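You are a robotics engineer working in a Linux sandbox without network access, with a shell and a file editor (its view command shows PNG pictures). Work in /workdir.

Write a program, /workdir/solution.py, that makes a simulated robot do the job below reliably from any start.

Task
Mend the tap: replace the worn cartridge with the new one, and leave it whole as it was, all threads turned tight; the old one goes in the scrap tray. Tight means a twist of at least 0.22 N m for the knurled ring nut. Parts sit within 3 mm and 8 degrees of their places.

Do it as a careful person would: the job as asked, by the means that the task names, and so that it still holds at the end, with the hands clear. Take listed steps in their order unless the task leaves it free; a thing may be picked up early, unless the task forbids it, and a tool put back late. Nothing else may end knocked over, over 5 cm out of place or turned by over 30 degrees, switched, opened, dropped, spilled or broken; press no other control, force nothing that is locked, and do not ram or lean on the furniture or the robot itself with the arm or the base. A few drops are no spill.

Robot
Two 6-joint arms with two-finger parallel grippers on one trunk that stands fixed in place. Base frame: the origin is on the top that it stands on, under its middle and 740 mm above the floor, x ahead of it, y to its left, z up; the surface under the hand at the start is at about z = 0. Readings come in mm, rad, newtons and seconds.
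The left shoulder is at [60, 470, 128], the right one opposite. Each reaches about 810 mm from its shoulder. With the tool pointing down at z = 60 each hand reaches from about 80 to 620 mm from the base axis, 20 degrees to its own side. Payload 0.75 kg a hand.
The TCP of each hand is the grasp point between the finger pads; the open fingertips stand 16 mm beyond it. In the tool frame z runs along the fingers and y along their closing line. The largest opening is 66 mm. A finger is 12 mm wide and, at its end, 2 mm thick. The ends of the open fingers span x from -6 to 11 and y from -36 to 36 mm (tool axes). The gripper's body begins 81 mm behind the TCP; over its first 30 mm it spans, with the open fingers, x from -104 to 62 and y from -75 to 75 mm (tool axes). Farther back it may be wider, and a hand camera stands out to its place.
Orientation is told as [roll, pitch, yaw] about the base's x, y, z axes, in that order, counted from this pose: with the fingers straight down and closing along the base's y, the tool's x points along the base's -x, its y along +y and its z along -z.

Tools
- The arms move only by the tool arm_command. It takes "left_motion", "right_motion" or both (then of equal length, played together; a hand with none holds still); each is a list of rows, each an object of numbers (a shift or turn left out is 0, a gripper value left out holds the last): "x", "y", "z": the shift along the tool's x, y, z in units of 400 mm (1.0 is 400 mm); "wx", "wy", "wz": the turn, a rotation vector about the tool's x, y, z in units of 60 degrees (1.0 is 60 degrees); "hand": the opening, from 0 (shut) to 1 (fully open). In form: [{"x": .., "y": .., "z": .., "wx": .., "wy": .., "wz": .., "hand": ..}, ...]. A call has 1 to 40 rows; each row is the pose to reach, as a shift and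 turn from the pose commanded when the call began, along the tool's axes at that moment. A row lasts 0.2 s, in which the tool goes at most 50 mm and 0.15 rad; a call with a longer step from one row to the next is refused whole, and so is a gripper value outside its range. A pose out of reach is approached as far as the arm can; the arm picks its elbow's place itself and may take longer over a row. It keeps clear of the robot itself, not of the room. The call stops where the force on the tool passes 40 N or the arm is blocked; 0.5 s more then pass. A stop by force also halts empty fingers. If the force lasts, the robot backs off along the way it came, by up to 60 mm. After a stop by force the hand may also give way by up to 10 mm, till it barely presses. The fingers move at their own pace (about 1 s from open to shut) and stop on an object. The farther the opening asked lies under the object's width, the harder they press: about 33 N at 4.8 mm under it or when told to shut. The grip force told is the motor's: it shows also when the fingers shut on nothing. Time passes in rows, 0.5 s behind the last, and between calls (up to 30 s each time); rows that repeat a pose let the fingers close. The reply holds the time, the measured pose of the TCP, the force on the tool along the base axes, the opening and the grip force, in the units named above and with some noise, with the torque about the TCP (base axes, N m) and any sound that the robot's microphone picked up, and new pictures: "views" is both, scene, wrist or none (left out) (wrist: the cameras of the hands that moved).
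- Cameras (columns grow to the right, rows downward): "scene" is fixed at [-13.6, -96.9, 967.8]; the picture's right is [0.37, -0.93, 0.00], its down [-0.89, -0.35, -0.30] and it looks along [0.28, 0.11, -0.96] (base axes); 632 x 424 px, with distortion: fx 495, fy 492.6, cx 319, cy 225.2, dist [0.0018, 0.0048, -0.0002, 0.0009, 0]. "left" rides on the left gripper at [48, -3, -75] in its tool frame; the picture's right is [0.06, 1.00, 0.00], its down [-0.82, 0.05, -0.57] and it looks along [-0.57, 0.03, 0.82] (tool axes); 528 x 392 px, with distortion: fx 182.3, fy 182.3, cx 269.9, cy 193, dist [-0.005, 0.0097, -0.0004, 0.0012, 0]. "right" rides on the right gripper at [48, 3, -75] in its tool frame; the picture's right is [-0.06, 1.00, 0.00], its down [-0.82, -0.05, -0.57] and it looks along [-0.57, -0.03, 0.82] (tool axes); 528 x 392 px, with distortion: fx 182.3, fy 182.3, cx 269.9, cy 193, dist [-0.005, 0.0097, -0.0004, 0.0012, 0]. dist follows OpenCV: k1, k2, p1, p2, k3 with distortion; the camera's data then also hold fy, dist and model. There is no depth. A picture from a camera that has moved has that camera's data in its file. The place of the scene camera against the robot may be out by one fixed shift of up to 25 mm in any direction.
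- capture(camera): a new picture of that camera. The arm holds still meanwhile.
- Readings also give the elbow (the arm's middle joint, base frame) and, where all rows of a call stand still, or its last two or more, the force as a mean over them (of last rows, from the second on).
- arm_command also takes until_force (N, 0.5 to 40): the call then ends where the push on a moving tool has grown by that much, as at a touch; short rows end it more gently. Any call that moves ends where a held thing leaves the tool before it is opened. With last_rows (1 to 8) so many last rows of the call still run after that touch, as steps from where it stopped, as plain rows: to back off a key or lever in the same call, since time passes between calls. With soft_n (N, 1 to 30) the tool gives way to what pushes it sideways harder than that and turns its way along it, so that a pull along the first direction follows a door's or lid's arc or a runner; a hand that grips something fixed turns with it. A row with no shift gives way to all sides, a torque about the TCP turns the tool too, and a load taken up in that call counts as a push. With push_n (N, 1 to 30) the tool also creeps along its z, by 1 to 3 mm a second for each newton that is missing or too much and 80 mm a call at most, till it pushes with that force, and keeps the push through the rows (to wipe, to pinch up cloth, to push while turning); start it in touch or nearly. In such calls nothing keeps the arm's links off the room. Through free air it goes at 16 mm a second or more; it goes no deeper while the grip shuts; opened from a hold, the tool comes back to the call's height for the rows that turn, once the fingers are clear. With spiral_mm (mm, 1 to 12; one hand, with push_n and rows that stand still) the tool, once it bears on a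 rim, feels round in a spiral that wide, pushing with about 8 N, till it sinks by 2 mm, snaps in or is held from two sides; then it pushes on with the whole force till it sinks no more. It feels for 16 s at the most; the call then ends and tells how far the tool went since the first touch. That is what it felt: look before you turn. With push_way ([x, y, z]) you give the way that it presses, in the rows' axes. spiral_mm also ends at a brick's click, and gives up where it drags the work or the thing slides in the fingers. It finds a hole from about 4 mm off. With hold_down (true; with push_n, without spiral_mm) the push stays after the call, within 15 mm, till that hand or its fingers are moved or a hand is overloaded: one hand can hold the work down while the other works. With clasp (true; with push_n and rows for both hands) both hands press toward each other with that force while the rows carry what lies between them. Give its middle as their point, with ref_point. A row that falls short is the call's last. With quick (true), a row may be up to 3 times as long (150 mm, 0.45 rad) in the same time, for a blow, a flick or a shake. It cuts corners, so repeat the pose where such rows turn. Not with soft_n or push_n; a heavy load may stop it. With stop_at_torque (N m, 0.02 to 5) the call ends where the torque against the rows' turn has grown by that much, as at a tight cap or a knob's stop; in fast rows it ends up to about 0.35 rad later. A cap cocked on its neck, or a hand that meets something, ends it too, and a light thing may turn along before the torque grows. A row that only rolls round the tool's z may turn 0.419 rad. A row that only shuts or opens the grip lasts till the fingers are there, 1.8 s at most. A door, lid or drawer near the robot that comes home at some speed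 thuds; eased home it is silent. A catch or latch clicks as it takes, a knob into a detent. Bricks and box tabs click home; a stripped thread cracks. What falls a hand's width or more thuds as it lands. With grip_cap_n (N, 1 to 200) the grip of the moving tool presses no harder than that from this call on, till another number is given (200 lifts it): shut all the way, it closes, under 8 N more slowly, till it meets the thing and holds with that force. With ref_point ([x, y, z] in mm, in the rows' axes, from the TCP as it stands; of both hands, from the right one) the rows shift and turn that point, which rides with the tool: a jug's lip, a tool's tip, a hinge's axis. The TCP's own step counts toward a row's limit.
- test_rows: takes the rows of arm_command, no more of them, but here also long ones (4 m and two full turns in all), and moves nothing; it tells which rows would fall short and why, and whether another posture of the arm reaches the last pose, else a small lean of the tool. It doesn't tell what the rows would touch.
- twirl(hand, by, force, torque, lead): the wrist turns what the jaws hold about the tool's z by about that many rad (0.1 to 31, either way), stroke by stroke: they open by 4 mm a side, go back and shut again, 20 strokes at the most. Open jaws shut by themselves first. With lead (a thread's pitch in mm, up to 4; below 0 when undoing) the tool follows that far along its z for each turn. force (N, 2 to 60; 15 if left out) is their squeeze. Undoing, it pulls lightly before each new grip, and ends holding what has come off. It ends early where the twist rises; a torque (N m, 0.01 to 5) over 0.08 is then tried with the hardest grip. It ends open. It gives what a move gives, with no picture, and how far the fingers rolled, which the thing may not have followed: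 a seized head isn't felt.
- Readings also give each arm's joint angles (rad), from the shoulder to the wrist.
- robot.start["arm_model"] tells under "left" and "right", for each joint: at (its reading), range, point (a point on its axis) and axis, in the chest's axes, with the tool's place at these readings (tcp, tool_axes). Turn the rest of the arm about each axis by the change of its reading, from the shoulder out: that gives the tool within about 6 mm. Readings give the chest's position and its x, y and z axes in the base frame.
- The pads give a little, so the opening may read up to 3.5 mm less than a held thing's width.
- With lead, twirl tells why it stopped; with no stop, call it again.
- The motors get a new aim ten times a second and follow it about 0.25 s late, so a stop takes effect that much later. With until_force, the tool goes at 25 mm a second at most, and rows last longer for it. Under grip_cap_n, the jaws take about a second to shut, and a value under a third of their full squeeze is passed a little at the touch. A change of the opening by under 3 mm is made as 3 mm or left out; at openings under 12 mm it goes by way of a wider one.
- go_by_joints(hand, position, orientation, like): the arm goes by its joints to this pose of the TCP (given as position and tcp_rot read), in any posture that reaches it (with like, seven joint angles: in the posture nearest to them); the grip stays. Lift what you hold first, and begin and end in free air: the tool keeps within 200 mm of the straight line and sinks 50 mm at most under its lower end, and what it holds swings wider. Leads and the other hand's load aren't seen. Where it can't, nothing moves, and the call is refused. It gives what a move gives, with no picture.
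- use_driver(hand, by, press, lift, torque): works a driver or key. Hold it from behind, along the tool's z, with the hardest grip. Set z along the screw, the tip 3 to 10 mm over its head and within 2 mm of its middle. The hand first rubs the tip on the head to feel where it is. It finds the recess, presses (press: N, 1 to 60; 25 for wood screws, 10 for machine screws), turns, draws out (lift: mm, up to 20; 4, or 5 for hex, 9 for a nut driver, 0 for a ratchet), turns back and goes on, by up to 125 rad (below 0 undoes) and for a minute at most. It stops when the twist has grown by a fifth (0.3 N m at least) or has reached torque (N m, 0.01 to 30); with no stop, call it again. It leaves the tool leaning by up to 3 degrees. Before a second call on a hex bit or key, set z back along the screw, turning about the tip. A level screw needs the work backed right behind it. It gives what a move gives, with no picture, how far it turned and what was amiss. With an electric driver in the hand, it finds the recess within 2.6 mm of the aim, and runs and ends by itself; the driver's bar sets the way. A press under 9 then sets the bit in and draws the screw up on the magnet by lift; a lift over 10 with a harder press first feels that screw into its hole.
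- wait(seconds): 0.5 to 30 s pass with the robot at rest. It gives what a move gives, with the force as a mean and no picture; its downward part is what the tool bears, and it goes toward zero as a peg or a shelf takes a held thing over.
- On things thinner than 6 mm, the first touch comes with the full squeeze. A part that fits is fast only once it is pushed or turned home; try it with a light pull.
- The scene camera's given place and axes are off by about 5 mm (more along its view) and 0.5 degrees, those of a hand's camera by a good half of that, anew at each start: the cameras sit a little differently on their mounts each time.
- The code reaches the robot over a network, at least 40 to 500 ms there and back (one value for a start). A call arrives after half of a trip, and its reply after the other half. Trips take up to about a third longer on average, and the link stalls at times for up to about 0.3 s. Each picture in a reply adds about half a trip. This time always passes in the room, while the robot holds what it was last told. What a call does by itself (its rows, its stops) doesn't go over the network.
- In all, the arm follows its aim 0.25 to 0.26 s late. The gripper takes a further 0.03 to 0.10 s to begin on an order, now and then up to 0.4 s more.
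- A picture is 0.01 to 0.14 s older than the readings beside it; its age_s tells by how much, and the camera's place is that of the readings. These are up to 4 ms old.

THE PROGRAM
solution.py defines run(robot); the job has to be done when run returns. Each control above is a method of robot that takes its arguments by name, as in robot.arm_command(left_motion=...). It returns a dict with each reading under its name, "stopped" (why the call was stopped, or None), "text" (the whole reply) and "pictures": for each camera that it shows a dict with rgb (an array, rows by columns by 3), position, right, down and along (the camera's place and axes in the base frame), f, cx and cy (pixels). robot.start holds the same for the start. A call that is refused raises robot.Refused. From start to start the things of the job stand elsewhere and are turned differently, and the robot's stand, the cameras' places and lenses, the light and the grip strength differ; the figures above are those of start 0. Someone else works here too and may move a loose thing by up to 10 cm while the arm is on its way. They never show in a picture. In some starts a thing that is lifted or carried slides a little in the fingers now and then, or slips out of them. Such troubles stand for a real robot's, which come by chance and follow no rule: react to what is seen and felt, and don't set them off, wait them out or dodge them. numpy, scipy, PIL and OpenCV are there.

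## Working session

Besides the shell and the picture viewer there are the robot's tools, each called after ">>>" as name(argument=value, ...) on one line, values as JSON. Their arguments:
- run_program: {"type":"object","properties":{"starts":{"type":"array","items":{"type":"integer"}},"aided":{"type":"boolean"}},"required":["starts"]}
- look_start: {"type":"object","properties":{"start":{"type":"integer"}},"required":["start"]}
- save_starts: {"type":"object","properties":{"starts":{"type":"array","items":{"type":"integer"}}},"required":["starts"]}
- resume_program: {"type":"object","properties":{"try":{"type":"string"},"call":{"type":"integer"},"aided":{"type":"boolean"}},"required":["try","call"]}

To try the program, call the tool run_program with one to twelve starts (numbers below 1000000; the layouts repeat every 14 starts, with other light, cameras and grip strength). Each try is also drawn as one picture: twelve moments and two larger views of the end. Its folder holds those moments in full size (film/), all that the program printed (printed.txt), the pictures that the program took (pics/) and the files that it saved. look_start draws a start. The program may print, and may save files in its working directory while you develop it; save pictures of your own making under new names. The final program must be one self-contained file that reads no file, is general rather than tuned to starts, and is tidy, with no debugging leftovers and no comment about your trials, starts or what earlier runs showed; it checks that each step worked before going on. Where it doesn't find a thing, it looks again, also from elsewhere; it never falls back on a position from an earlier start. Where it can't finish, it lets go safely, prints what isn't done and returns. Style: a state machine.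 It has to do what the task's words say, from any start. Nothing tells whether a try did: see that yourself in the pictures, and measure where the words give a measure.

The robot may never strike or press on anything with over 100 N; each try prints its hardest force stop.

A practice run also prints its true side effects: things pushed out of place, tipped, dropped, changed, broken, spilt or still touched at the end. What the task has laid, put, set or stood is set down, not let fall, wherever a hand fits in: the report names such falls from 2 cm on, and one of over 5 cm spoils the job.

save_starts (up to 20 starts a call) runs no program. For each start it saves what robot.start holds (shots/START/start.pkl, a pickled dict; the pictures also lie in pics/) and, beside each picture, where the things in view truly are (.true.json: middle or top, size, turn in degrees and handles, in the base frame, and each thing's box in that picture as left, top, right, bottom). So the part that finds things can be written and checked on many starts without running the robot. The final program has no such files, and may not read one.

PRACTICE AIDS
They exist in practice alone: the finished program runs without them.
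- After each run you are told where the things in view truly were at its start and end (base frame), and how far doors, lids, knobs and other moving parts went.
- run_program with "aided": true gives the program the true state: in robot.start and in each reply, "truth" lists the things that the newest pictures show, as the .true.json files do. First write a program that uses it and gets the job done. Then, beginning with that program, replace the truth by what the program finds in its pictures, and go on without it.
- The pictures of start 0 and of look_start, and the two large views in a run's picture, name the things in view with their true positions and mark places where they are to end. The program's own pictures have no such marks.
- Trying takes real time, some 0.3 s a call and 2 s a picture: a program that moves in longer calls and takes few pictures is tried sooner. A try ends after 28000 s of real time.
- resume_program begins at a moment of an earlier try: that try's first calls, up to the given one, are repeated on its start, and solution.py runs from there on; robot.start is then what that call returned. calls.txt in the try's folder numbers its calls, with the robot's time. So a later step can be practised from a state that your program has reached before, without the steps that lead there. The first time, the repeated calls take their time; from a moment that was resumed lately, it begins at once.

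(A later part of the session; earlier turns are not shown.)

```bash
cd /workdir && sed -n 305,336p src/g_job.py; cat src/f_bench.py
```

```text
        """Notes where the other things are, and how the lever stands."""
        bench = self.bench
        for view in bench.views:
            view.screens = bench.things()
        bench.note_leaflet(find_leaflet(bench.views[-1]))
        fits = [fit for fit in (bench.find([view], bench.new, self.last_place, 400, 0.3) for view in bench.views) if fit]
        if fits:
            bench.loose[bench.new] = upright(max(fits, key=lambda fit: fit.score).pose[:3, 3] * [1, 1, 0])
        bench.tray = find_tray(*bench.views)
        fit = self.view_top()
        if fit:
            bench.lever_turn = wrap(heading(fit.pose[:3, 0]) - heading(bench.tap[:3, 0]))
        return self.choose

    def choose(self):
        """Picks the part to deal with next, and what to do with it."""
        bench = self.bench
        for self.part in bench.parts:
            if self.part not in bench.stack and self.part not in bench.loose:
                return self.search
        if bench.tray is None:
            return self.search_tray
        for self.part, frame in bench.loose.items():
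            if self.part is not bench.worn and (self.part in self.fallen or frame[2, 2] < 0.9):
                return self.fetch
        self.part = next((part for part in bench.parts if part not in self.done), None)
        if self.part is None:
            return None
        if bench.stack and bench.stack[-1] not in (self.done | {self.part}) - {bench.worn}:
            self.part = bench.stack[-1]
            return self.unscrew if self.part is bench.nut else self.take_off
        if self.part in bench.stack:


# ---------------------------------------------------------------- the bench

def hand_points(gap=OPEN):
    """Points on the outside of the fingers and the gripper's body, in the tool frame."""
    points = [(x, y, -81) for x in (-104, -62, -20, 20, 62) for y in (-75, -38, 0, 38, 75)]
    points += [(62, 0, -65), (35, 0, -65)] + [(x, y, -200) for x in (-50, 50) for y in (-50, 50)]
    for up in (0, 12, 25, 40, 60, 80):
        points += [(x, side * y, 16 - up) for side in (-1, 1) for x in (-6 - 0.15 * up, 11 + 0.25 * up)
                   for y in (gap / 2, gap / 2 + 3 + 0.4 * up)]
    return np.array(points, float)


def over_table(tool):
    """By how much the hand keeps off the table; the farther from the TCP, the less surely its place is known."""
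    points = hand_points()
    return float((carry(tool, points)[:, 2] + 1.5 - 0.08 * np.linalg.norm(points - 16 * UP, axis=1)).min())


def posts_of(shape, frame):
    """Upright posts (x, y, radius, top) that cover a shape."""
    x, y, radius, bottom, top = shape.solids.T
    middles, half = carry(frame, np.c_[x, y, (bottom + top) / 2]), (top - bottom) / 2
    sine, cosine = np.sin(lean_of(frame)), np.cos(lean_of(frame))
    return np.c_[middles[:, :2], np.hypot(radius, half * sine), middles[:, 2] + half * cosine + radius * sine]


def beside(points, posts):
    """How far each point lies to the side of each post."""
    return np.linalg.norm(points[..., None, :2] - posts[:, :2], axis=-1) - posts[:, 2]


def clearance(points, posts):
    """The least distance between some points and some posts; over all but the leading axes of the points."""
    return np.maximum(beside(points, posts), points[..., None, 2] - posts[:, 3]).min((-1, -2))


def hand_on(frame, height, yaw, ahead=0.0):
    """The tool pose with the fingers down the axis of a thing at frame, and the TCP that high over its foot."""
    return frame @ hand_down(height * UP, yaw - heading(frame[:3, 0])) @ pose((-ahead, 0, 0))


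def backed(tool, distance):
    return tool @ pose(-distance * UP)


def knees(heights):
    """A few indices such that straight lines between them keep over the heights, and close to them."""
    kept = [0]
    while kept[-1] < len(heights) - 1:
        first = kept[-1]
        for last in range(len(heights) - 1, first, -1):
            over = np.linspace(heights[first], heights[last], last - first + 1) - heights[first:last + 1]
            if over.min() > -2 and over.max() < 25:
                break
        kept.append(last)
    return kept


TRAY = Shape(None, [(x, y, 12, 0, 30) for x in np.linspace(-57, 57, 7) for y in np.linspace(-47, 47, 6)
                    if abs(x) > 50 or abs(y) > 40])
FOOT = Shape(None, [(x, y, 25, 0, 8) for x in (-60, -38, 0, 38, 60) for y in (-28, 0, 28) if abs(x) < 50 or y == 0])


class Bench:
    """What is known of the things on the table, and where that leaves room for a hand."""

    def __init__(self, arms):
        self.parts = self.worn, self.new, self.nut, self.shroud, self.lever = tap_parts()
        self.stack = [self.worn, self.nut, self.shroud, self.lever]
        self.tap, self.tray, self.loose, self.views, self.lever_turn = None, None, {}, [], 0.0
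        self.fixtures = [(0, 0, 55, 50), (-10, 0, 30, 900)]
        self.shoulders = [arm.chain.shoulder for arm in arms]
        for x, y, _ in self.shoulders:
            self.fixtures += [(x, y, 120, 35), (x, y, 62, 190)]
        self.open = np.any([arm.chain.reaches(TABLE_CELLS, 100) for arm in arms], 0)
        self.open &= beside(TABLE_CELLS, np.array(self.fixtures)).min(-1) > 10

    def note_leaflet(self, edge):
        for x, y, _ in edge:
            self.fixtures += [(x + depth, y, 12, 20 + 2 * depth) for depth in range(10, 140, 20)]
            self.open &= (TABLE_CELLS[..., 0] < x) | (np.abs(TABLE_CELLS[..., 1] - y) > 12)

    def cells_for(self, part, near, reach, not_at=()):
        """The cells of the open table within reach of a point, but for those where another thing stands."""
        cells = self.open & cells_near(near, reach) & ~cells_near(self.tap[:3, 3], 36)
        for place in list(not_at) + [carry(frame, other.middle) for other, frame in self.loose.items() if other is not part]:
            cells &= ~cells_near(place, 30)
        return cells

    def find(self, views, part, near, reach, least=0.5, tumbled=False, not_at=()):
        """The fit of a part on those cells; None if none has the least score."""
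        fit = find_part(views, part, self.cells_for(part, near, reach, not_at), tumbled)
        return fit if fit and fit.score > least else None

    def seat(self, part, rise=0.0):
        return self.tap @ upright((part.seat + rise) * UP, self.lever_turn * part.has_handle)

    def top(self):
        return max([NECK_TOP] + [part.seat + part.height for part in self.stack])

    def in_tray(self, point):
        return self.tray is not None and bool(np.all(np.abs(carry(inverse(self.tray), point)) < (58, 48, 40)))

    def things(self):
        """The (shape, pose) of the tap's pieces and the loose parts."""
        pieces = [] if self.tap is None else [(shape, self.tap @ at) for shape, at in tap_pieces(self.stack)]
        return pieces + list(self.loose.items())

    def posts(self, but=None):
        things = self.things() + [(FOOT, self.tap), (TRAY, self.tray)]
        return np.vstack([self.fixtures] + [posts_of(shape, frame) for shape, frame in things
                                            if shape is not but and frame is not None])

    def rooms(self, tools, points, but=None):
        """How much room points that ride with the tool have at each of some poses."""
        posts = self.posts(but)
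        return np.array([clearance(carry(tool, points), posts) for tool in tools])

    def review(self, view):
        """Keeps a new view, and finds again the parts that it shows to have been moved."""
        self.views = self.views[:3] + self.views[3:][-2:] + [view]
        for part, frame in list(self.loose.items()):
            if frame[2, 2] > 0.9 and view.without(part).share(carry(frame, part.face), TABLE) > 0.7:
                fit = self.find([view], part, frame[:3, 3], 130)
                if fit:
                    self.loose[part] = fit.pose
                    view.screens = [(shape, fit.pose if shape is part else at) for shape, at in view.screens]

    def bare(self, points):
        """Which points were bare table when they were last seen."""
        out = np.zeros(points.shape[:-1], bool)
        for view in self.views:
            out = np.where(view.shows(points), view.colour(points, TABLE) > 0.4, out)
        return out

    def route(self, arm, goal):
        """Poses that take the hand over the things in between to a goal.  What it holds is kept low."""
        start, posts, points = arm.tool, self.posts(), hand_points(arm.gap)
        margin = 12 if arm.part else 16
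        if arm.part:
            points = np.r_[points, carry(arm.grasp, arm.part.shell)]
        for end in (start, goal):
            room = np.maximum(beside(carry(end, points), posts), carry(end, points)[:, 2:] - posts[:, 3]).min(0)
            posts[:, 2] -= np.where(posts[:, 3] > 160, np.maximum(margin + 1 - room, 0), 0)
        floor = 0 if arm.part else min(start[2, 3], goal[2, 3])

        def leg(first, last):
            frames = np.array(arm.chain.path(first, last, 8))
            frames[:, 2, 3] = 0
            needs = []
            for frame in frames:
                placed = carry(frame, points)
                tops = np.where(beside(placed, posts) < margin, posts[:, 3], 4).max(1)
                needs.append(max(floor, (tops + margin - placed[:, 2]).max()))
            frames[:, 2, 3] = ndimage.maximum_filter1d(needs, 3)
            if any(frame[2, 3] > max(min(arm.chain.ceiling(frame[:3, 3]), 340), start[2, 3], goal[2, 3]) for frame in frames):
                return None
            return list(frames[knees(frames[:, 2, 3])])

        def detours():
            yield []
            for distance, share, way in grid([70, 140], [0.5, 0, 1], np.arange(8) * np.pi / 4):
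                via = start[:3, 3] + share * (goal[:3, 3] - start[:3, 3]) + distance * along(way)
                if arm.chain.reaches(via, 200) and via[0] > 100:
                    bearing = heading(via - arm.chain.shoulder)
                    yield [hand_down(via, bearing + arm.chain.roll_of(end)) for end in (start, goal)]

        rise, fall = ([hand_down(end[:3, 3], yaw_of_hand(end))] * (lean_of(end) > 20 * DEG and apart(start, goal) > 60)
                      for end in (start, goal))
        for detour in detours():
            way = [start] + rise + detour + fall + [goal]
            stops = []
            for first, last in zip(way, way[1:]):
                more = leg(first, last)
                if more is None:
                    break
                stops += more
            else:
                stops = [start] + stops + [goal]
                if not arm.part:
                    stops[1][2, 3], stops[-2][2, 3] = max(stops[1][2, 3], start[2, 3]), max(stops[-2][2, 3], goal[2, 3])
                return [stop for before, stop in zip(stops, stops[1:]) if apart(before, stop) > 1]
        raise Trouble("there is no free way for the hand")

    def best_pose(self, arm, tools, merits, points, but=None, least=3.0):
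        """Of some tool poses, the one that the arm can take with the most merit and room; None if there is none."""
        rooms = self.rooms(tools, points, but)
        for k in np.argsort(-np.asarray(merits) - np.minimum(rooms, 22)):
            roll = ROLL_RANGE - 0.1 - 0.7 * lean_of(tools[k])
            if rooms[k] > least and abs(arm.chain.roll_of(tools[k])) < roll and arm.chain.allows(tools[k]):
                return tools[k]
        return None

    def viewpoints(self, arm, point, heights, backs):
        """Up to three tool poses, well apart in yaw, from which the camera sees a point.  They are at one of some
        heights over it and drawn back by one of some distances; the first that is named is liked best."""
        bearing, chosen = heading(point - arm.chain.shoulder), []
        height, back, roll = grid(heights, backs, steps(2.6, 0.2)).T
        tools = np.array([hand_down(point + up * UP, bearing + yaw) @ pose((x, 0, 0)) for up, x, yaw in zip(height, back, roll)])
        merits = -0.2 * np.abs(height - heights[0]) - 0.2 * np.abs(back - backs[0]) - np.abs(roll)
        for shape, frame in self.things() if point[2] < 50 else ():
            if shape not in self.loose:
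                points = carry(inverse(frame), point + spots(20, 15, 6))
                merits -= [60 * hidden(points, carry(inverse(frame) @ tool, arm.stated_mount[:3, 3]), shape.solids).mean() for tool in tools]
        for _ in range(3):
            nearest = np.min([np.full(len(roll), 1.8)] + [np.abs(wrap(bearing + roll - yaw_of_hand(tool))) for tool in chosen], 0)
            tool = self.best_pose(arm, tools[nearest > 0.5], (merits + 25 * nearest)[nearest > 0.5], hand_points(), least=15)
            chosen += [] if tool is None else [tool]
        return chosen

    def view_yaw(self, arm):
        """The hand's yaw for work at the tap: from behind the spout the camera sees the most of it."""
        askew = steps(np.pi, 5 * DEG)
        tools = [hand_on(self.tap, self.top() + 40, heading(self.tap[:3, 0]) + each) for each in askew]
        tool = self.best_pose(arm, tools, -40 * np.abs(askew), hand_points(), least=10)
        if tool is None:
            raise Trouble("the hand can't get at the tap")
        return yaw_of_hand(tool)

    def stroke(self, arm):
        """The ends of the longest range of the wrist's roll in which the hand turns freely over the tap."""
        rolls = steps(2.7, 0.1)
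        tools = [hand_on(self.tap, self.nut.seat + self.nut.grip, arm.chain.bearing(self.tap) + roll) for roll in rolls]
        posts = np.array(self.fixtures)
        ranges, _ = ndimage.label([clearance(carry(tool, hand_points()), posts) > 10 for tool in tools])
        free = rolls[ranges == np.r_[0, np.bincount(ranges)[1:]].argmax()]
        return free.min(), free.max()

    def mounting(self, arm, height, yaw):
        """The tool pose at which the part in the hand is on the tap's axis, with its foot at a height."""
        onto = self.seat(arm.part, height - arm.part.seat)
        if not arm.part.has_handle:
            onto = level_with(upright((0, 0, 0), yaw - yaw_of_hand(arm.tool)) @ arm.load, onto)
        return onto @ inverse(arm.grasp)

    def can_mount(self, arm, yaw):
        """Whether the part sits well enough in the hand to be put on the tap."""
        part, tool = arm.part, self.mounting(arm, self.top() + 20, yaw)
        off, _, height = carry(inverse(arm.grasp), np.zeros(3)) @ turn(heading(arm.grasp[0, :3]) * UP)
        most_off, most_lean = (3, 3.5 * DEG) if part is self.nut else (8, 14 * DEG)
        return (abs(off) < most_off and abs(height - part.grip) < 9 and -arm.grasp[2, 2] > np.cos(most_lean)
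                and abs(arm.chain.roll_of(tool)) < ROLL_RANGE and arm.chain.allows(tool)
                and clearance(carry(tool, hand_points()), np.array(self.fixtures)) > 5)

    def grip(self, arm, part, frame):
        """The tool pose for taking a standing part with the fingers along its axis; None if there is none."""
        handle, present = heading(frame[:3, 0]), yaw_of_hand(arm.tool)
        yaws = handle + grid([0, 180], steps(40, 10)).sum(1) * DEG if part.has_handle else present + steps(np.pi, 10 * DEG)
        merits = -2 * np.abs(wrap(yaws - present))
        if part.has_handle:
            roll = wrap(yaws - handle + heading(self.seat(part)[:3, 0]) - arm.chain.bearing(self.tap))
            merits = -15 * np.abs(wrap(yaws - handle)) - 60 * (np.abs(roll) > ROLL_RANGE - 0.1)
        return self.best_grip(arm, part, [hand_on(frame, part.grip, yaw, 0 if part is self.nut else 1.5) for yaw in yaws], merits)

    def any_grip(self, arm, part, frame):
        """The tool pose for taking a part however it lies; None if there is none.  One that is on its side or its
        head is taken with a leaning hand, so that leaning the other way will turn it up."""
        tool = self.grip(arm, part, frame) if frame[2, 2] > 0.6 else None
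        if tool is not None:
            return tool
        handle, axis, tools, merits = frame[:3, 0] * part.has_handle, frame[:3, 2], [], []
        for lean in grid(steps(48, 6), steps(48, 6), [0]):
            way = turn(lean * DEG) @ -UP
            crooked = np.arccos(np.clip(-way @ axis, -1, 1)) / DEG
            across, lengthwise = np.cross(way, axis), axis - way * (way @ axis)
            for closing in [across, -across] + [lengthwise, -lengthwise] * bool(abs(crooked - 90) < 5 and part.squat):
                if norm(lean) < 50 and norm(closing) > 0.05 and abs(closing @ handle) < 0.65 * norm(closing):
                    closing = closing / norm(closing)
                    tools.append(pose(carry(frame, part.middle), np.c_[np.cross(closing, way), closing, way]) @ pose((-2.5, 0, -7)))
                    merits.append(-0.3 * norm(lean) - 2 * abs(wrap(yaw_of_hand(tools[-1]) - yaw_of_hand(arm.tool)))
                                  - max(crooked, 50) * (part is not self.worn) - 25 * abs(closing @ axis)
                                  - 60 * (crooked > 100 and way @ handle > 0.05))
        return self.best_grip(arm, part, tools, np.array(merits))

    def best_grip(self, arm, part, tools, merits):
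        """The best of some grips, each raised a little if it is too near the table."""
        lifts = np.array([max(-over_table(tool), 0) for tool in tools])
        fair = [k for k, tool in enumerate(tools) if lifts[k] < 7 and arm.chain.reaches(tool[:3, 3], 110)]
        return self.best_pose(arm, [pose(lifts[k] * UP) @ tools[k] for k in fair], (merits - lifts)[fair], hand_points(), part, -3.0)

    def placing(self, arm, spot, room=18.0):
        """The tool pose at which the part in the hand touches a spot; None if there is no room.  The hand leans so
        as to stand the part up or, if that is too far, to lay it on its side."""
        part, way = arm.part, np.cross(arm.grasp[:3, 2], -UP)
        crooked = np.arccos(np.clip(-arm.grasp[2, 2], -1, 1)) / DEG
        tilt = 0 if crooked < (55 if part is self.worn else 100) else 180 if crooked > 155 else 60 if part.has_handle else 90
        for lean in np.linspace(np.clip(crooked - tilt, -56, 56) * DEG, 0, 20):
            rotation = FINGERS_DOWN @ turn(way / (norm(way) + 1e-9) * lean)
            tool = part.resting(rotation @ arm.grasp[:3, :3]) @ inverse(arm.grasp)
            if abs(lean) < 8 * DEG or over_table(tool) > 0:
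                break
        yaws = yaw_of_hand(arm.tool) + steps(np.pi, 15 * DEG)
        tools = [upright(spot, yaw) @ tool for yaw in yaws]
        merits = -4 * np.abs(wrap(yaws - yaw_of_hand(arm.tool)))
        if part.has_handle:
            merits -= [15 * abs(wrap(heading((each @ arm.grasp)[:3, 0]) - heading(self.tap[:3, 0]))) for each in tools]
        points = np.r_[hand_points(arm.gap + 16), carry(arm.grasp, part.shell)]
        return self.best_pose(arm, tools, merits, points, least=0.0 if self.in_tray(spot) else room)

    def free_spots(self, arms, near):
        """Bare places with room round them that each of these arms reaches, the best first.  What both of the
        robot's arms reach is kept free for handing things over."""
        cells = grid(np.arange(40, 520, 15.0), np.arange(-500, 501, 15.0), [0.0])
        cells = cells[np.all([arm.chain.reaches(cells, 150) & (arm.chain.distance(cells) > 220) for arm in arms], 0)]
        posts, shared = self.posts(), np.max([np.linalg.norm((cells - each)[:, :2], axis=1) for each in self.shoulders], 0)
        rooms, headrooms = (beside(cells, some).min(1) for some in (posts, posts[posts[:, 3] > 110]))
        costs = np.linalg.norm((cells - near)[:, :2], axis=1) - 2.5 * np.minimum(rooms, 80) - np.minimum(headrooms, 130)
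        costs += np.clip(640 - shared, 0, 60) * 1.5 * (len(set(arms)) == 1)
        cells = cells[[k for k in np.argsort(costs) if rooms[k] > 36 and not self.in_tray(cells[k])][:500]]
        return cells[self.bare(cells[:, None] + np.concatenate([spots(r, 0, 10) for r in (12, 30, 45)])).mean(1) > 0.95]
```

```bash
cd /workdir && cat src/e_arm.py src/c_shapes.py
```

```text
# ---------------------------------------------------------------- the arms

JOINTS = [0, 1, 3, 4, 5, 6]
PLAY = np.array([3.0, 11.0, 7.0, 3.0, 3.0, 3.0]) * 1e-3
STIFFNESS = 2.6e5  # N mm a radian, of the shoulder and the elbow
ROLL_RANGE = 2.85


class Trouble(Exception):
    """A step did not work."""


class Miss(Trouble):
    """The fingers did not find a part as it was seen."""


class Chain:
    """The kinematics of one arm."""

    def __init__(self, start, side):
        model = start["arm_model"][side]
        chest = pose(start["chest position"], np.array(start["chest axes"]).T)
        u, _, vt = np.linalg.svd(np.array(model["tool_axes"]).T)
        self.rest = chest @ pose(model["tcp"], u @ vt)
        self.at = np.array(model["at"], float)[JOINTS]
        self.limits = np.array(model["range"], float)[JOINTS]
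        self.points = carry(chest, np.array(model["point"])[JOINTS])
        self.axes = np.array(model["axis"])[JOINTS] @ chest[:3, :3].T
        self.axes /= np.linalg.norm(self.axes, axis=1)[:, None]
        self.shoulder, elbow, wrist = self.points[[1, 2, 4]]
        self.span = norm(elbow - self.shoulder) + norm(wrist - elbow)
        self.hand_length = norm(self.rest[:3, 3] - wrist)

    def forward(self, joints):
        """The tool's pose and the Jacobian."""
        frame, points, axes = np.eye(4), [], []
        for point, axis, angle in zip(self.points, self.axes, joints - self.at):
            points.append(carry(frame, point))
            axes.append(frame[:3, :3] @ axis)
            rotation = turn(axis * angle)
            frame = frame @ pose(point - rotation @ point, rotation)
        tool, axes = frame @ self.rest, np.array(axes)
        return tool, np.vstack([np.cross(axes, tool[:3, 3] - np.array(points)).T, axes.T])

    def solve(self, goal):
        """The joint angles for a pose with the fingers pointing more or less down; None if there are none."""
        joints = self.at.copy()
        joints[0] += wrap(self.bearing(goal) - self.bearing(self.rest)) * self.axes[0, 2]
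        for _ in range(30):
            tool, jacobian = self.forward(joints)
            twist = turn_of(tool[:3, :3].T @ goal[:3, :3])[2]
            if abs(twist) > 0.5:
                joints[5] += twist * (jacobian[3:, 5] @ tool[:3, 2])
                continue
            change = np.linalg.lstsq(jacobian, gap_between(tool, goal), rcond=None)[0]
            joints += change / max(1, np.abs(change).max() / 0.3)
            if np.abs(change).max() < 1e-5:
                joints[5] = wrap(joints[5])
                return joints
        return None

    def bearing(self, tool):
        return heading(tool[:3, 3] - self.shoulder)

    def roll_of(self, tool):
        return wrap(yaw_of_hand(tool) - self.bearing(tool))

    def distance(self, points):
        return np.linalg.norm((points - self.shoulder)[..., :2], axis=-1)

    def ceiling(self, points):
        """The greatest height of the TCP over points with the fingers down and the elbow still bent."""
        return self.shoulder[2] - self.hand_length + np.sqrt(np.maximum((self.span - 12) ** 2 - self.distance(points) ** 2, 0))

    def reaches(self, points, height):
        return (self.distance(points) > 140) & (self.ceiling(points) > height)

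    def allows(self, tool):
        """Whether the arm can stand at a pose with the wrist bent and no joint near the end of its range."""
        joints = self.solve(tool)
        return joints is not None and joints[4] > 0.4 and np.abs(joints[:, None] - self.limits).min() > 0.15 and \
            bool(np.all((joints > self.limits[:, 0]) & (joints < self.limits[:, 1])))

    def path(self, start, goal, pace):
        """Poses along a straight move that turns the way round that the wrist allows."""
        shift, roll = goal[:3, 3] - start[:3, 3], self.roll_of(goal) - self.roll_of(start)

        def spin(t):
            return wrap(self.bearing(pose(start[:3, 3] + t * shift)) - self.bearing(start)) + t * roll

        lean = turn_of(turn(-spin(1) * UP) @ goal[:3, :3] @ start[:3, :3].T)
        rate = np.abs(np.diff([spin(t) for t in np.linspace(0, 1, 21)])).max() * 20 + norm(lean)
        count = int(np.ceil(max(norm(shift) / pace, rate / 0.125, 0.01)))
        return [pose(start[:3, 3] + t * shift, turn(spin(t) * UP) @ turn(t * lean) @ start[:3, :3])
                for t in np.cumsum([0, 0.5] + [1] * (count - 1) + [0.5]) / count]


class Link:
    """The robot's controls and its newest readings."""

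    def __init__(self, robot):
        self.robot = robot
        self.readings = dict(robot.start)
        self.snapped = False

    def call(self, control, **arguments):
        reply = getattr(self.robot, control)(**arguments)
        self.readings.update(reply)
        self.snapped |= any(line.startswith("heard") and "snap" in line for line in reply.get("text", "").splitlines())
        return reply


class Arm:
    """One arm.  Its poses are true ones, as far as its errors have been measured."""

    def __init__(self, link, side):
        self.link, self.side = link, side
        self.chain = Chain(link.robot.start, side)
        self.offsets, self.camera_tilt, self.slack = np.zeros(6), np.zeros(2), np.zeros(6)
        self.part, self.grasp, self.width = None, None, 0.0
        picture = Picture(link.robot.start["pictures"][side])
        self.stated_mount = inverse(self.reading) @ picture.place
        self.mount = fit_mount(picture, self.stated_mount, self.gap)

    def value(self, name):
        return np.array(self.link.readings[f"{self.side}_{name}"], float)

    @property
    def joints(self):
        return self.value("joint angles")[JOINTS]

    @property
    def gap(self):
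        return float(self.value("finger_gap"))

    @property
    def reading(self):
        rotation = Rotation.from_euler("xyz", self.value("tcp_rot")).as_matrix() @ FINGERS_DOWN
        return pose(self.value("position"), rotation)

    @property
    def tool(self):
        return self.reading @ self.error(self.joints, self.offsets)

    @property
    def load(self):
        """The pose of the part in the hand."""
        return self.tool @ self.grasp

    def error(self, joints, offsets):
        """The tool's true pose in the frame that is read."""
        return inverse(self.chain.forward(joints)[0]) @ self.chain.forward(joints + offsets)[0]

    def camera(self, tilt):
        """The camera's pose on the hand."""
        return nudge(np.r_[0, 0, 0, tilt, 0]) @ (self.stated_mount if self.mount is None else self.mount)

    def send(self, shifts, opening=None, **options):
        """Plays rows given as shifts and turns along the tool's axes; tells whether a stop that was asked for came."""
        rows = [dict(zip(("x", "y", "z", "wx", "wy", "wz"), map(float, np.r_[x[:3] / 400, x[3:] / (60 * DEG)])))
                for x in np.asarray(shifts, float)]
        if opening is not None:
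            rows[0]["hand"] = float(np.clip(opening / OPEN, 0, 1))
        stopped = self.link.call("arm_command", **{f"{self.side}_motion": rows}, **options)["stopped"]
        if stopped:
            self.slack = np.zeros(6)
        if self.part and (self.gap < self.width - 7 or "left the tool" in (stopped or "")):
            raise Trouble(f"the {self.part.name} slipped in the fingers")
        if stopped and ("limit" in stopped or not {"until_force", "stop_at_torque", "push_n"} & set(options)):
            raise Trouble(f"the {self.side} arm {stopped}")
        return bool(stopped)

    def follow(self, path):
        """Moves along a list of poses from the present one, leading each joint by the play that friction gives it."""
        joints, slack = self.joints, self.slack
        jacobian = self.chain.forward(joints)[1]
        aims = [moved(path[0], jacobian @ slack)]
        for before, frame in zip(path, path[1:]):
            change = np.linalg.lstsq(jacobian, gap_between(before, frame), rcond=None)[0]
            joints, slack = joints + change, np.clip(slack + 2 * change, -PLAY, PLAY)
            jacobian = self.chain.forward(joints)[1]
            stride = gap_between(aims[-1], moved(frame, jacobian @ slack))
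            count = int(max(norm(stride[:3]) / 49, norm(stride[3:]) / 0.147)) + 1
            aims += [moved(aims[-1], stride * (k + 1) / count) for k in range(count)]
        while len(aims) > 1:
            shifts = [gap_between(np.eye(4), inverse(aims[0]) @ aim) for aim in aims[1:19]]
            self.send(shifts)
            aims = aims[len(shifts):]
        self.slack = slack
        if apart(self.reading, path[-1]) > 40:
            raise Trouble(f"the {self.side} arm fell short of its goal")

    def go(self, *goals, pace=40.0):
        """Moves in straight lines through some poses."""
        path = [self.reading]
        for goal in goals:
            joints = self.chain.solve(goal)
            error = self.error(self.joints if joints is None else joints, self.offsets)
            path += self.chain.path(path[-1], goal @ inverse(error), pace)[1:]
        self.follow(path)

    def step(self, change, pace=10.0, **options):
        """Makes a small shift and turn, allowing for the play of the joints."""
        before, jacobian = self.reading, self.chain.forward(self.joints)[1]
        wanted = np.linalg.solve(self.chain.forward(self.joints + self.offsets)[1], change)
        asked = wanted + np.clip(np.abs(wanted) / 1.5e-3, 0, 1) * (np.sign(wanted) * PLAY - self.slack)
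        x = (jacobian @ asked).reshape(2, 3) @ before[:3, :3]
        count = int(np.clip(np.ceil(max(norm(x[0]) / pace, norm(x[1]) / 0.1)), 1, 40))
        if self.send([x.ravel() * (k + 1) / count for k in range(count)], **options):
            return True
        done = np.linalg.solve(jacobian, gap_between(before, self.reading))
        self.slack = np.clip(self.slack + asked - done, -PLAY, PLAY)
        return False

    def settle(self, goal, side=1.3, height=2.0, lean=1.0, tries=5):
        """Steps to a pose till the TCP is within so many mm of it, and the lean within so many degrees.  What is
        nearly right is left alone, as the joints stick and jump in small moves.  It eases off what it bears on."""
        for _ in range(tries):
            miss = gap_between(self.tool, goal)
            if miss[2] < 0 and self.value("contact_force")[2] > 16:
                self.shift(UP)
                return
            errors = np.array([norm(miss[:2]) / side, abs(miss[2]) / height, norm(miss[3:5]) / DEG / lean, abs(miss[5]) / DEG / 1.5])
            if errors.max() < 1:
                return
            self.step(miss * np.repeat(errors > [0, 0.7, 0.8, 0.7], [2, 1, 2, 1]))

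    def shift(self, way, pace=10.0, **options):
        return self.step(np.r_[way, 0, 0, 0], pace, **options)

    def roll(self, angle, pace=0.4, **options):
        """Turns about the tool's z: a positive angle is clockwise from above."""
        count = int(np.clip(np.ceil(abs(angle) / pace), 1, 40))
        angle = np.clip(angle, -count * pace, count * pace)
        return self.send([(0, 0, 0, 0, 0, angle * (k + 1) / count) for k in range(count)], **options)

    def press(self, force, way, depth):
        """Pushes along a way till a force is felt, something snaps or the hand has sunk by depth; then eases off.
        The soft joints are wound up just as that force bends them, which keeps the hand from straying sideways."""
        start, bend = self.reading, self.chain.forward(self.joints)[1][:3].T @ way / STIFFNESS
        wound, sunk = max(-self.value("contact_force") @ way - 5, 0), 0.0
        aim = start @ self.error(self.joints, wound * bend)
        for count in range(16):
            felt = -self.value("contact_force") @ way
            before, sunk = sunk, (self.reading - start)[:3, 3] @ way
            over = felt > force or sunk > depth or self.link.snapped or count == 15
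            wound = 0 if over else wound + np.clip(force + 2 - felt, 3, 7) * (sunk - before < 2.5)
            goal = pose(sunk * way) @ start @ self.error(self.joints, wound * bend)
            change, aim = gap_between(np.eye(4), inverse(aim) @ goal), goal
            self.send([change * share for share in (0.3, 0.65, 1, 1)])
            if over:
                return

    def open(self, gap=OPEN):
        self.part = None
        self.send([np.zeros(6)], gap)

    def close_on(self, part, frame):
        """Grips a part that is at a known pose."""
        grasp = inverse(self.tool) @ frame
        width = part.height if abs(grasp[1, 2]) > 0.7 else 2 * part.radius
        self.send([np.zeros(6)], 0)
        if not -5 < self.gap - width < 1.5:
            raise Miss(f"the fingers did not close on the {part.name}")
        self.part, self.grasp, self.width = part, inverse(self.tool) @ frame, self.gap
        self.grasp[1, 3] -= carry(self.grasp, part.middle)[1]

    def look(self, screens=()):
        """A view through the hand's camera, taken at rest.  It shows anew how the part sits in the fingers."""
        self.send([np.zeros(6)], views="wrist")
        picture = Picture(self.link.readings["pictures"][self.side])
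        if self.mount is None and self.gap > OPEN - 2:
            self.mount = fit_mount(picture, self.stated_mount, self.gap)
        view = View(picture, self.tool @ self.camera(self.camera_tilt), self.tool, self.gap)
        view.arm, view.joints, view.reading, view.screens = self, self.joints, self.reading, list(screens)
        if self.part:
            fit = find_held(view, self.part, self.grasp)
            if fit.score > 0.35:
                self.grasp = inverse(view.tool) @ fit.pose
            view.screens.append((self.part, self.load))
        return view


def calibrate(arms, tap, sightings):
    """Fits the arms' joint offsets and camera tilts, and the tap's place, to (view, fit) sightings of the tap."""

    def tap_at(x):
        return upright(tap[:3, 3] * [1, 1, 0] + np.r_[x[0], x[1], 0], heading(tap[:3, 0]) + x[2] * DEG)

    def misses(x):
        errors = dict(zip(arms, x[3:].reshape(-1, 8) * DEG))
        out = [x[3:] / np.tile([1, 1, 1, 2.5, 1.5, 3, 0.5, 0.5], len(arms))]
        for view, fit in sightings:
            arm = view.arm
            seen = view.reading @ arm.error(view.joints, errors[arm][:6]) @ arm.camera(errors[arm][6:]) @ fit.frame
            miss = gap_between(seen @ pose(120 * UP), tap_at(x) @ pose(120 * UP))
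            out.append(miss / np.repeat([1.0, 0.25 * DEG], 3) / max(1, norm(fit.frame[:3, 3]) / 280) ** 2)
        return np.concatenate(out)

    x = least_squares(misses, np.zeros(3 + 8 * len(arms)), loss="soft_l1", f_scale=2.0).x
    for arm, errors in zip(arms, x[3:].reshape(-1, 8) * DEG):
        arm.offsets, arm.camera_tilt = errors[:6], errors[6:]
    return tap_at(x)


# ---------------------------------------------------------------- the tap and its parts

def spots(radius, z, count):
    return ring(radius, z, count).points


class Shape:
    """A thing's edges, and the upright cylinders that fill it.  Its origin is the foot of its axis."""

    def __init__(self, edges, solids, matt=False):
        self.edges, self.solids, self.matt = edges, np.array(solids, float), matt

    def outline(self, eye):
        """The edges, with the sides of the cylinders if those stand out from the background."""
        edges = self.edges
        for _, _, radius, bottom, top in self.solids if self.matt else ():
            if norm(eye[:2]) > 1.3 * radius:
                for side in (-1, 1):
                    foot = radius * along(heading(eye) + side * np.arccos(radius / norm(eye[:2])))
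                    edges = edges + line(foot + bottom * UP, foot + top * UP, int((top - bottom) / 3), span=(0.15, 0.85))
        return edges

    def silhouette(self, eye):
        """The edges that have the thing on one side only, as if it were white."""
        edges = self.outline(eye)
        aside = np.cross(edges.tangents, edges.points - eye)
        aside *= 4 / (np.linalg.norm(aside, axis=1)[:, None] + 1e-9)
        left, right = (hidden(2 * (edges.points + way * aside) - eye, eye, self.solids) for way in (-1, 1))
        return Edges(edges.points, edges.tangents, np.where(right[:, None], 1, -1) * np.array(BRIGHTER))[left != right]


class Part(Shape):
    """A loose part.  face are points of its upper side that show its colour, around are points just beside it.
    On the tap its foot is guided from the height entry down to its seat.  Over its foot, the TCP is at the height
    grip when it is held, and the fingertips at ledge when they press it home."""

    def __init__(self, name, shape, colour, face, around, entry, seat, grip, ledge):
        super().__init__(shape.edges, shape.solids, shape.matt)
        self.name, self.colour, self.face, self.around = name, colour, face, around
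        self.entry, self.seat, self.grip, self.ledge = entry, seat, grip, ledge
        self.radius, self.height = self.solids[0, 2], self.solids[:, 4].max()
        self.middle = self.solids[0, 4] / 2 * UP
        self.has_handle, self.squat, self.speckled = bool(self.solids[:, 0].any()), bool(self.height < 2 * self.radius), colour is BROWN
        self.core = np.concatenate([spots(0.7 * self.radius, share * self.solids[0, 4], 8) for share in (0.25, 0.75)])
        self.shell = np.concatenate([spots(radius, z, 16 if radius > 10 else 4) + (x, y, 0)
                                     for x, y, radius, *ends in self.solids for z in ends])

    def resting(self, rotation):
        """The pose in which the part, turned like this, rests on the table with its middle over the origin."""
        x, y, _ = rotation @ self.middle
        return pose((-x, -y, -(self.shell @ rotation[2]).min()), rotation)

    def rests(self, tumbled):
        """The ways in which the part may lie on the table, each as its poses and by how many degrees it may be
        tilted from them.  One that has tumbled may be on its head or its side, or propped up by something."""

        def round_about(*tilts, step=6):
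            alike = not self.has_handle and abs(np.sin(tilts[0][0] * DEG)) < 0.01
            yaws = [0.0] if alike else np.arange(0, 360, step) * DEG
            return [upright((0, 0, 0), yaw) @ self.resting(turn(np.array(tilt) * DEG)) for tilt in tilts for yaw in yaws]

        standing, inverted = round_about((0, 0, 0)), round_about((180, 0, 0))
        if not tumbled:
            return [(standing, 0.7)]
        if self.has_handle:
            return [(standing, 0.7), (inverted, 0.7), (standing, 6), (inverted, 6), (round_about((90, 0, 0), (-90, 0, 0)), 6)]
        propped = round_about(*[(tilt, 0, 0) for tilt in (12, 30, 50, 70, 110, 130, 150, 168)], step=18)
        return [(standing, 0.7), (round_about((90, 0, 0)), 2), (propped, 6)] + [(inverted, 0.7)] * self.squat


class Plate(Shape):
    """The tap's foot plate with its two tabs.  The spout, which points along x, is among its solids."""

    def __init__(self):
        pieces = [line(np.r_[side * np.array(a), z], np.r_[side * np.array(b), z], count, GREENER, span=span)
                  for a, b, z, count, span in (((-60, 50), (60, 50), 8, 30, (0.04, 0.96)),
                                               ((60, 50), (60, 14), 8, 10, (0.08, 0.95)),
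                                               ((60, -14), (60, -50), 8, 10, (0.05, 0.92)),
                                               ((63, 12), (82, 12), 4, 4, (0.1, 0.85)),
                                               ((82, 12), (82, -12), 4, 6, (0.15, 0.85)),
                                               ((82, -12), (63, -12), 4, 4, (0.15, 0.9)))
                  for side in (-1, 1)]
        spout = [(x, 0, 13, 45, 78) for x in range(30, 110, 10)] + [(110, 0, 14, 35, 72)]
        super().__init__(sum(pieces[1:], pieces[0]), [(0, 0, 31, 9, 13)] + spout)

    def outline(self, eye):
        """Where a side of the plate faces the eye, its lower edge borders on the table."""
        edges = self.edges[:]
        edges.points = edges.points.copy()
        edges.points[((eye - edges.points) * np.cross(UP, edges.tangents)).sum(1) > 0, 2] = 0.3
        return edges


def handle_edges():
    corners = [(24, 9.1, 17), (84.5, 8.4, 22), (84.5, -8.4, 22), (24, -9.1, 17)]
    return line(*corners[:2], 20) + line(*corners[1:3], 6, span=(0.2, 0.8)) + line(*corners[2:], 20)


PLATE = Plate()
BODY = Shape(ring(27.65, 78) + ring(20.6, 96.5), [(0, 0, 28, 8, 78), (0, 0, 20.6, 78, 96.5)])
NECK_TOP = 96.5
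CARTRIDGE = Shape(ring(17.0, 32.4) + ring(11.2, 41.9, 32) + ring(4.85, 61, 16) + ring(17.2, 0.3, 36),
                  [(0, 0, 17.5, 0, 32.4), (0, 0, 11.2, 32.4, 41.9), (0, 0, 5, 41.9, 61)], matt=True)


def tap_parts():
    """The worn and the new cartridge, the ring nut, the shroud and the lever."""
    cartridge = dict(shape=CARTRIDGE, face=np.r_[spots(14, 32, 10), spots(8, 42, 6)], around=spots(27, 24, 16),
                     entry=NECK_TOP, seat=78, grip=37, ledge=42)
    nut = Shape(ring(24.2, 28) + ring(12.5, 28, 24) + ring(24.75, 0) + ring(21, 0), [(0, 0, 25, 0, 28)], matt=True)
    shroud = Shape(ring(27.9, 42) + ring(12.8, 42, 24) + ring(26.2, 0), [(0, 0, 28.5, 0, 42)])
    lever = Shape(ring(17.95, 25) + ring(20.95, 21.8) + ring(20.9, 0) + ring(5.5, 0, 16) + handle_edges(),
                  [(0, 0, 21, 0, 22), (0, 0, 18, 22, 25)] + [(x, 0, 8.5, 10, 14 + x / 12) for x in range(28, 80, 8)])
    return (Part("worn cartridge", colour=BROWN, **cartridge),
            Part("new cartridge", colour=BLUE, **cartridge),
            Part("ring nut", nut, BRASS, spots(18.5, 28, 16), spots(33, 22, 16),
                 entry=NECK_TOP, seat=86, grip=19, ledge=28),
            Part("shroud", shroud, CHROME, np.r_[spots(17, 42, 8), spots(23, 42, 12)], spots(35, 42, 16),
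                 entry=114, seat=78, grip=28, ledge=42),
            Part("lever", lever, CHROME, np.r_[spots(6, 25, 5), spots(14, 25, 11)], spots(27, 22, 16),
                 entry=140, seat=124, grip=19, ledge=25))
```

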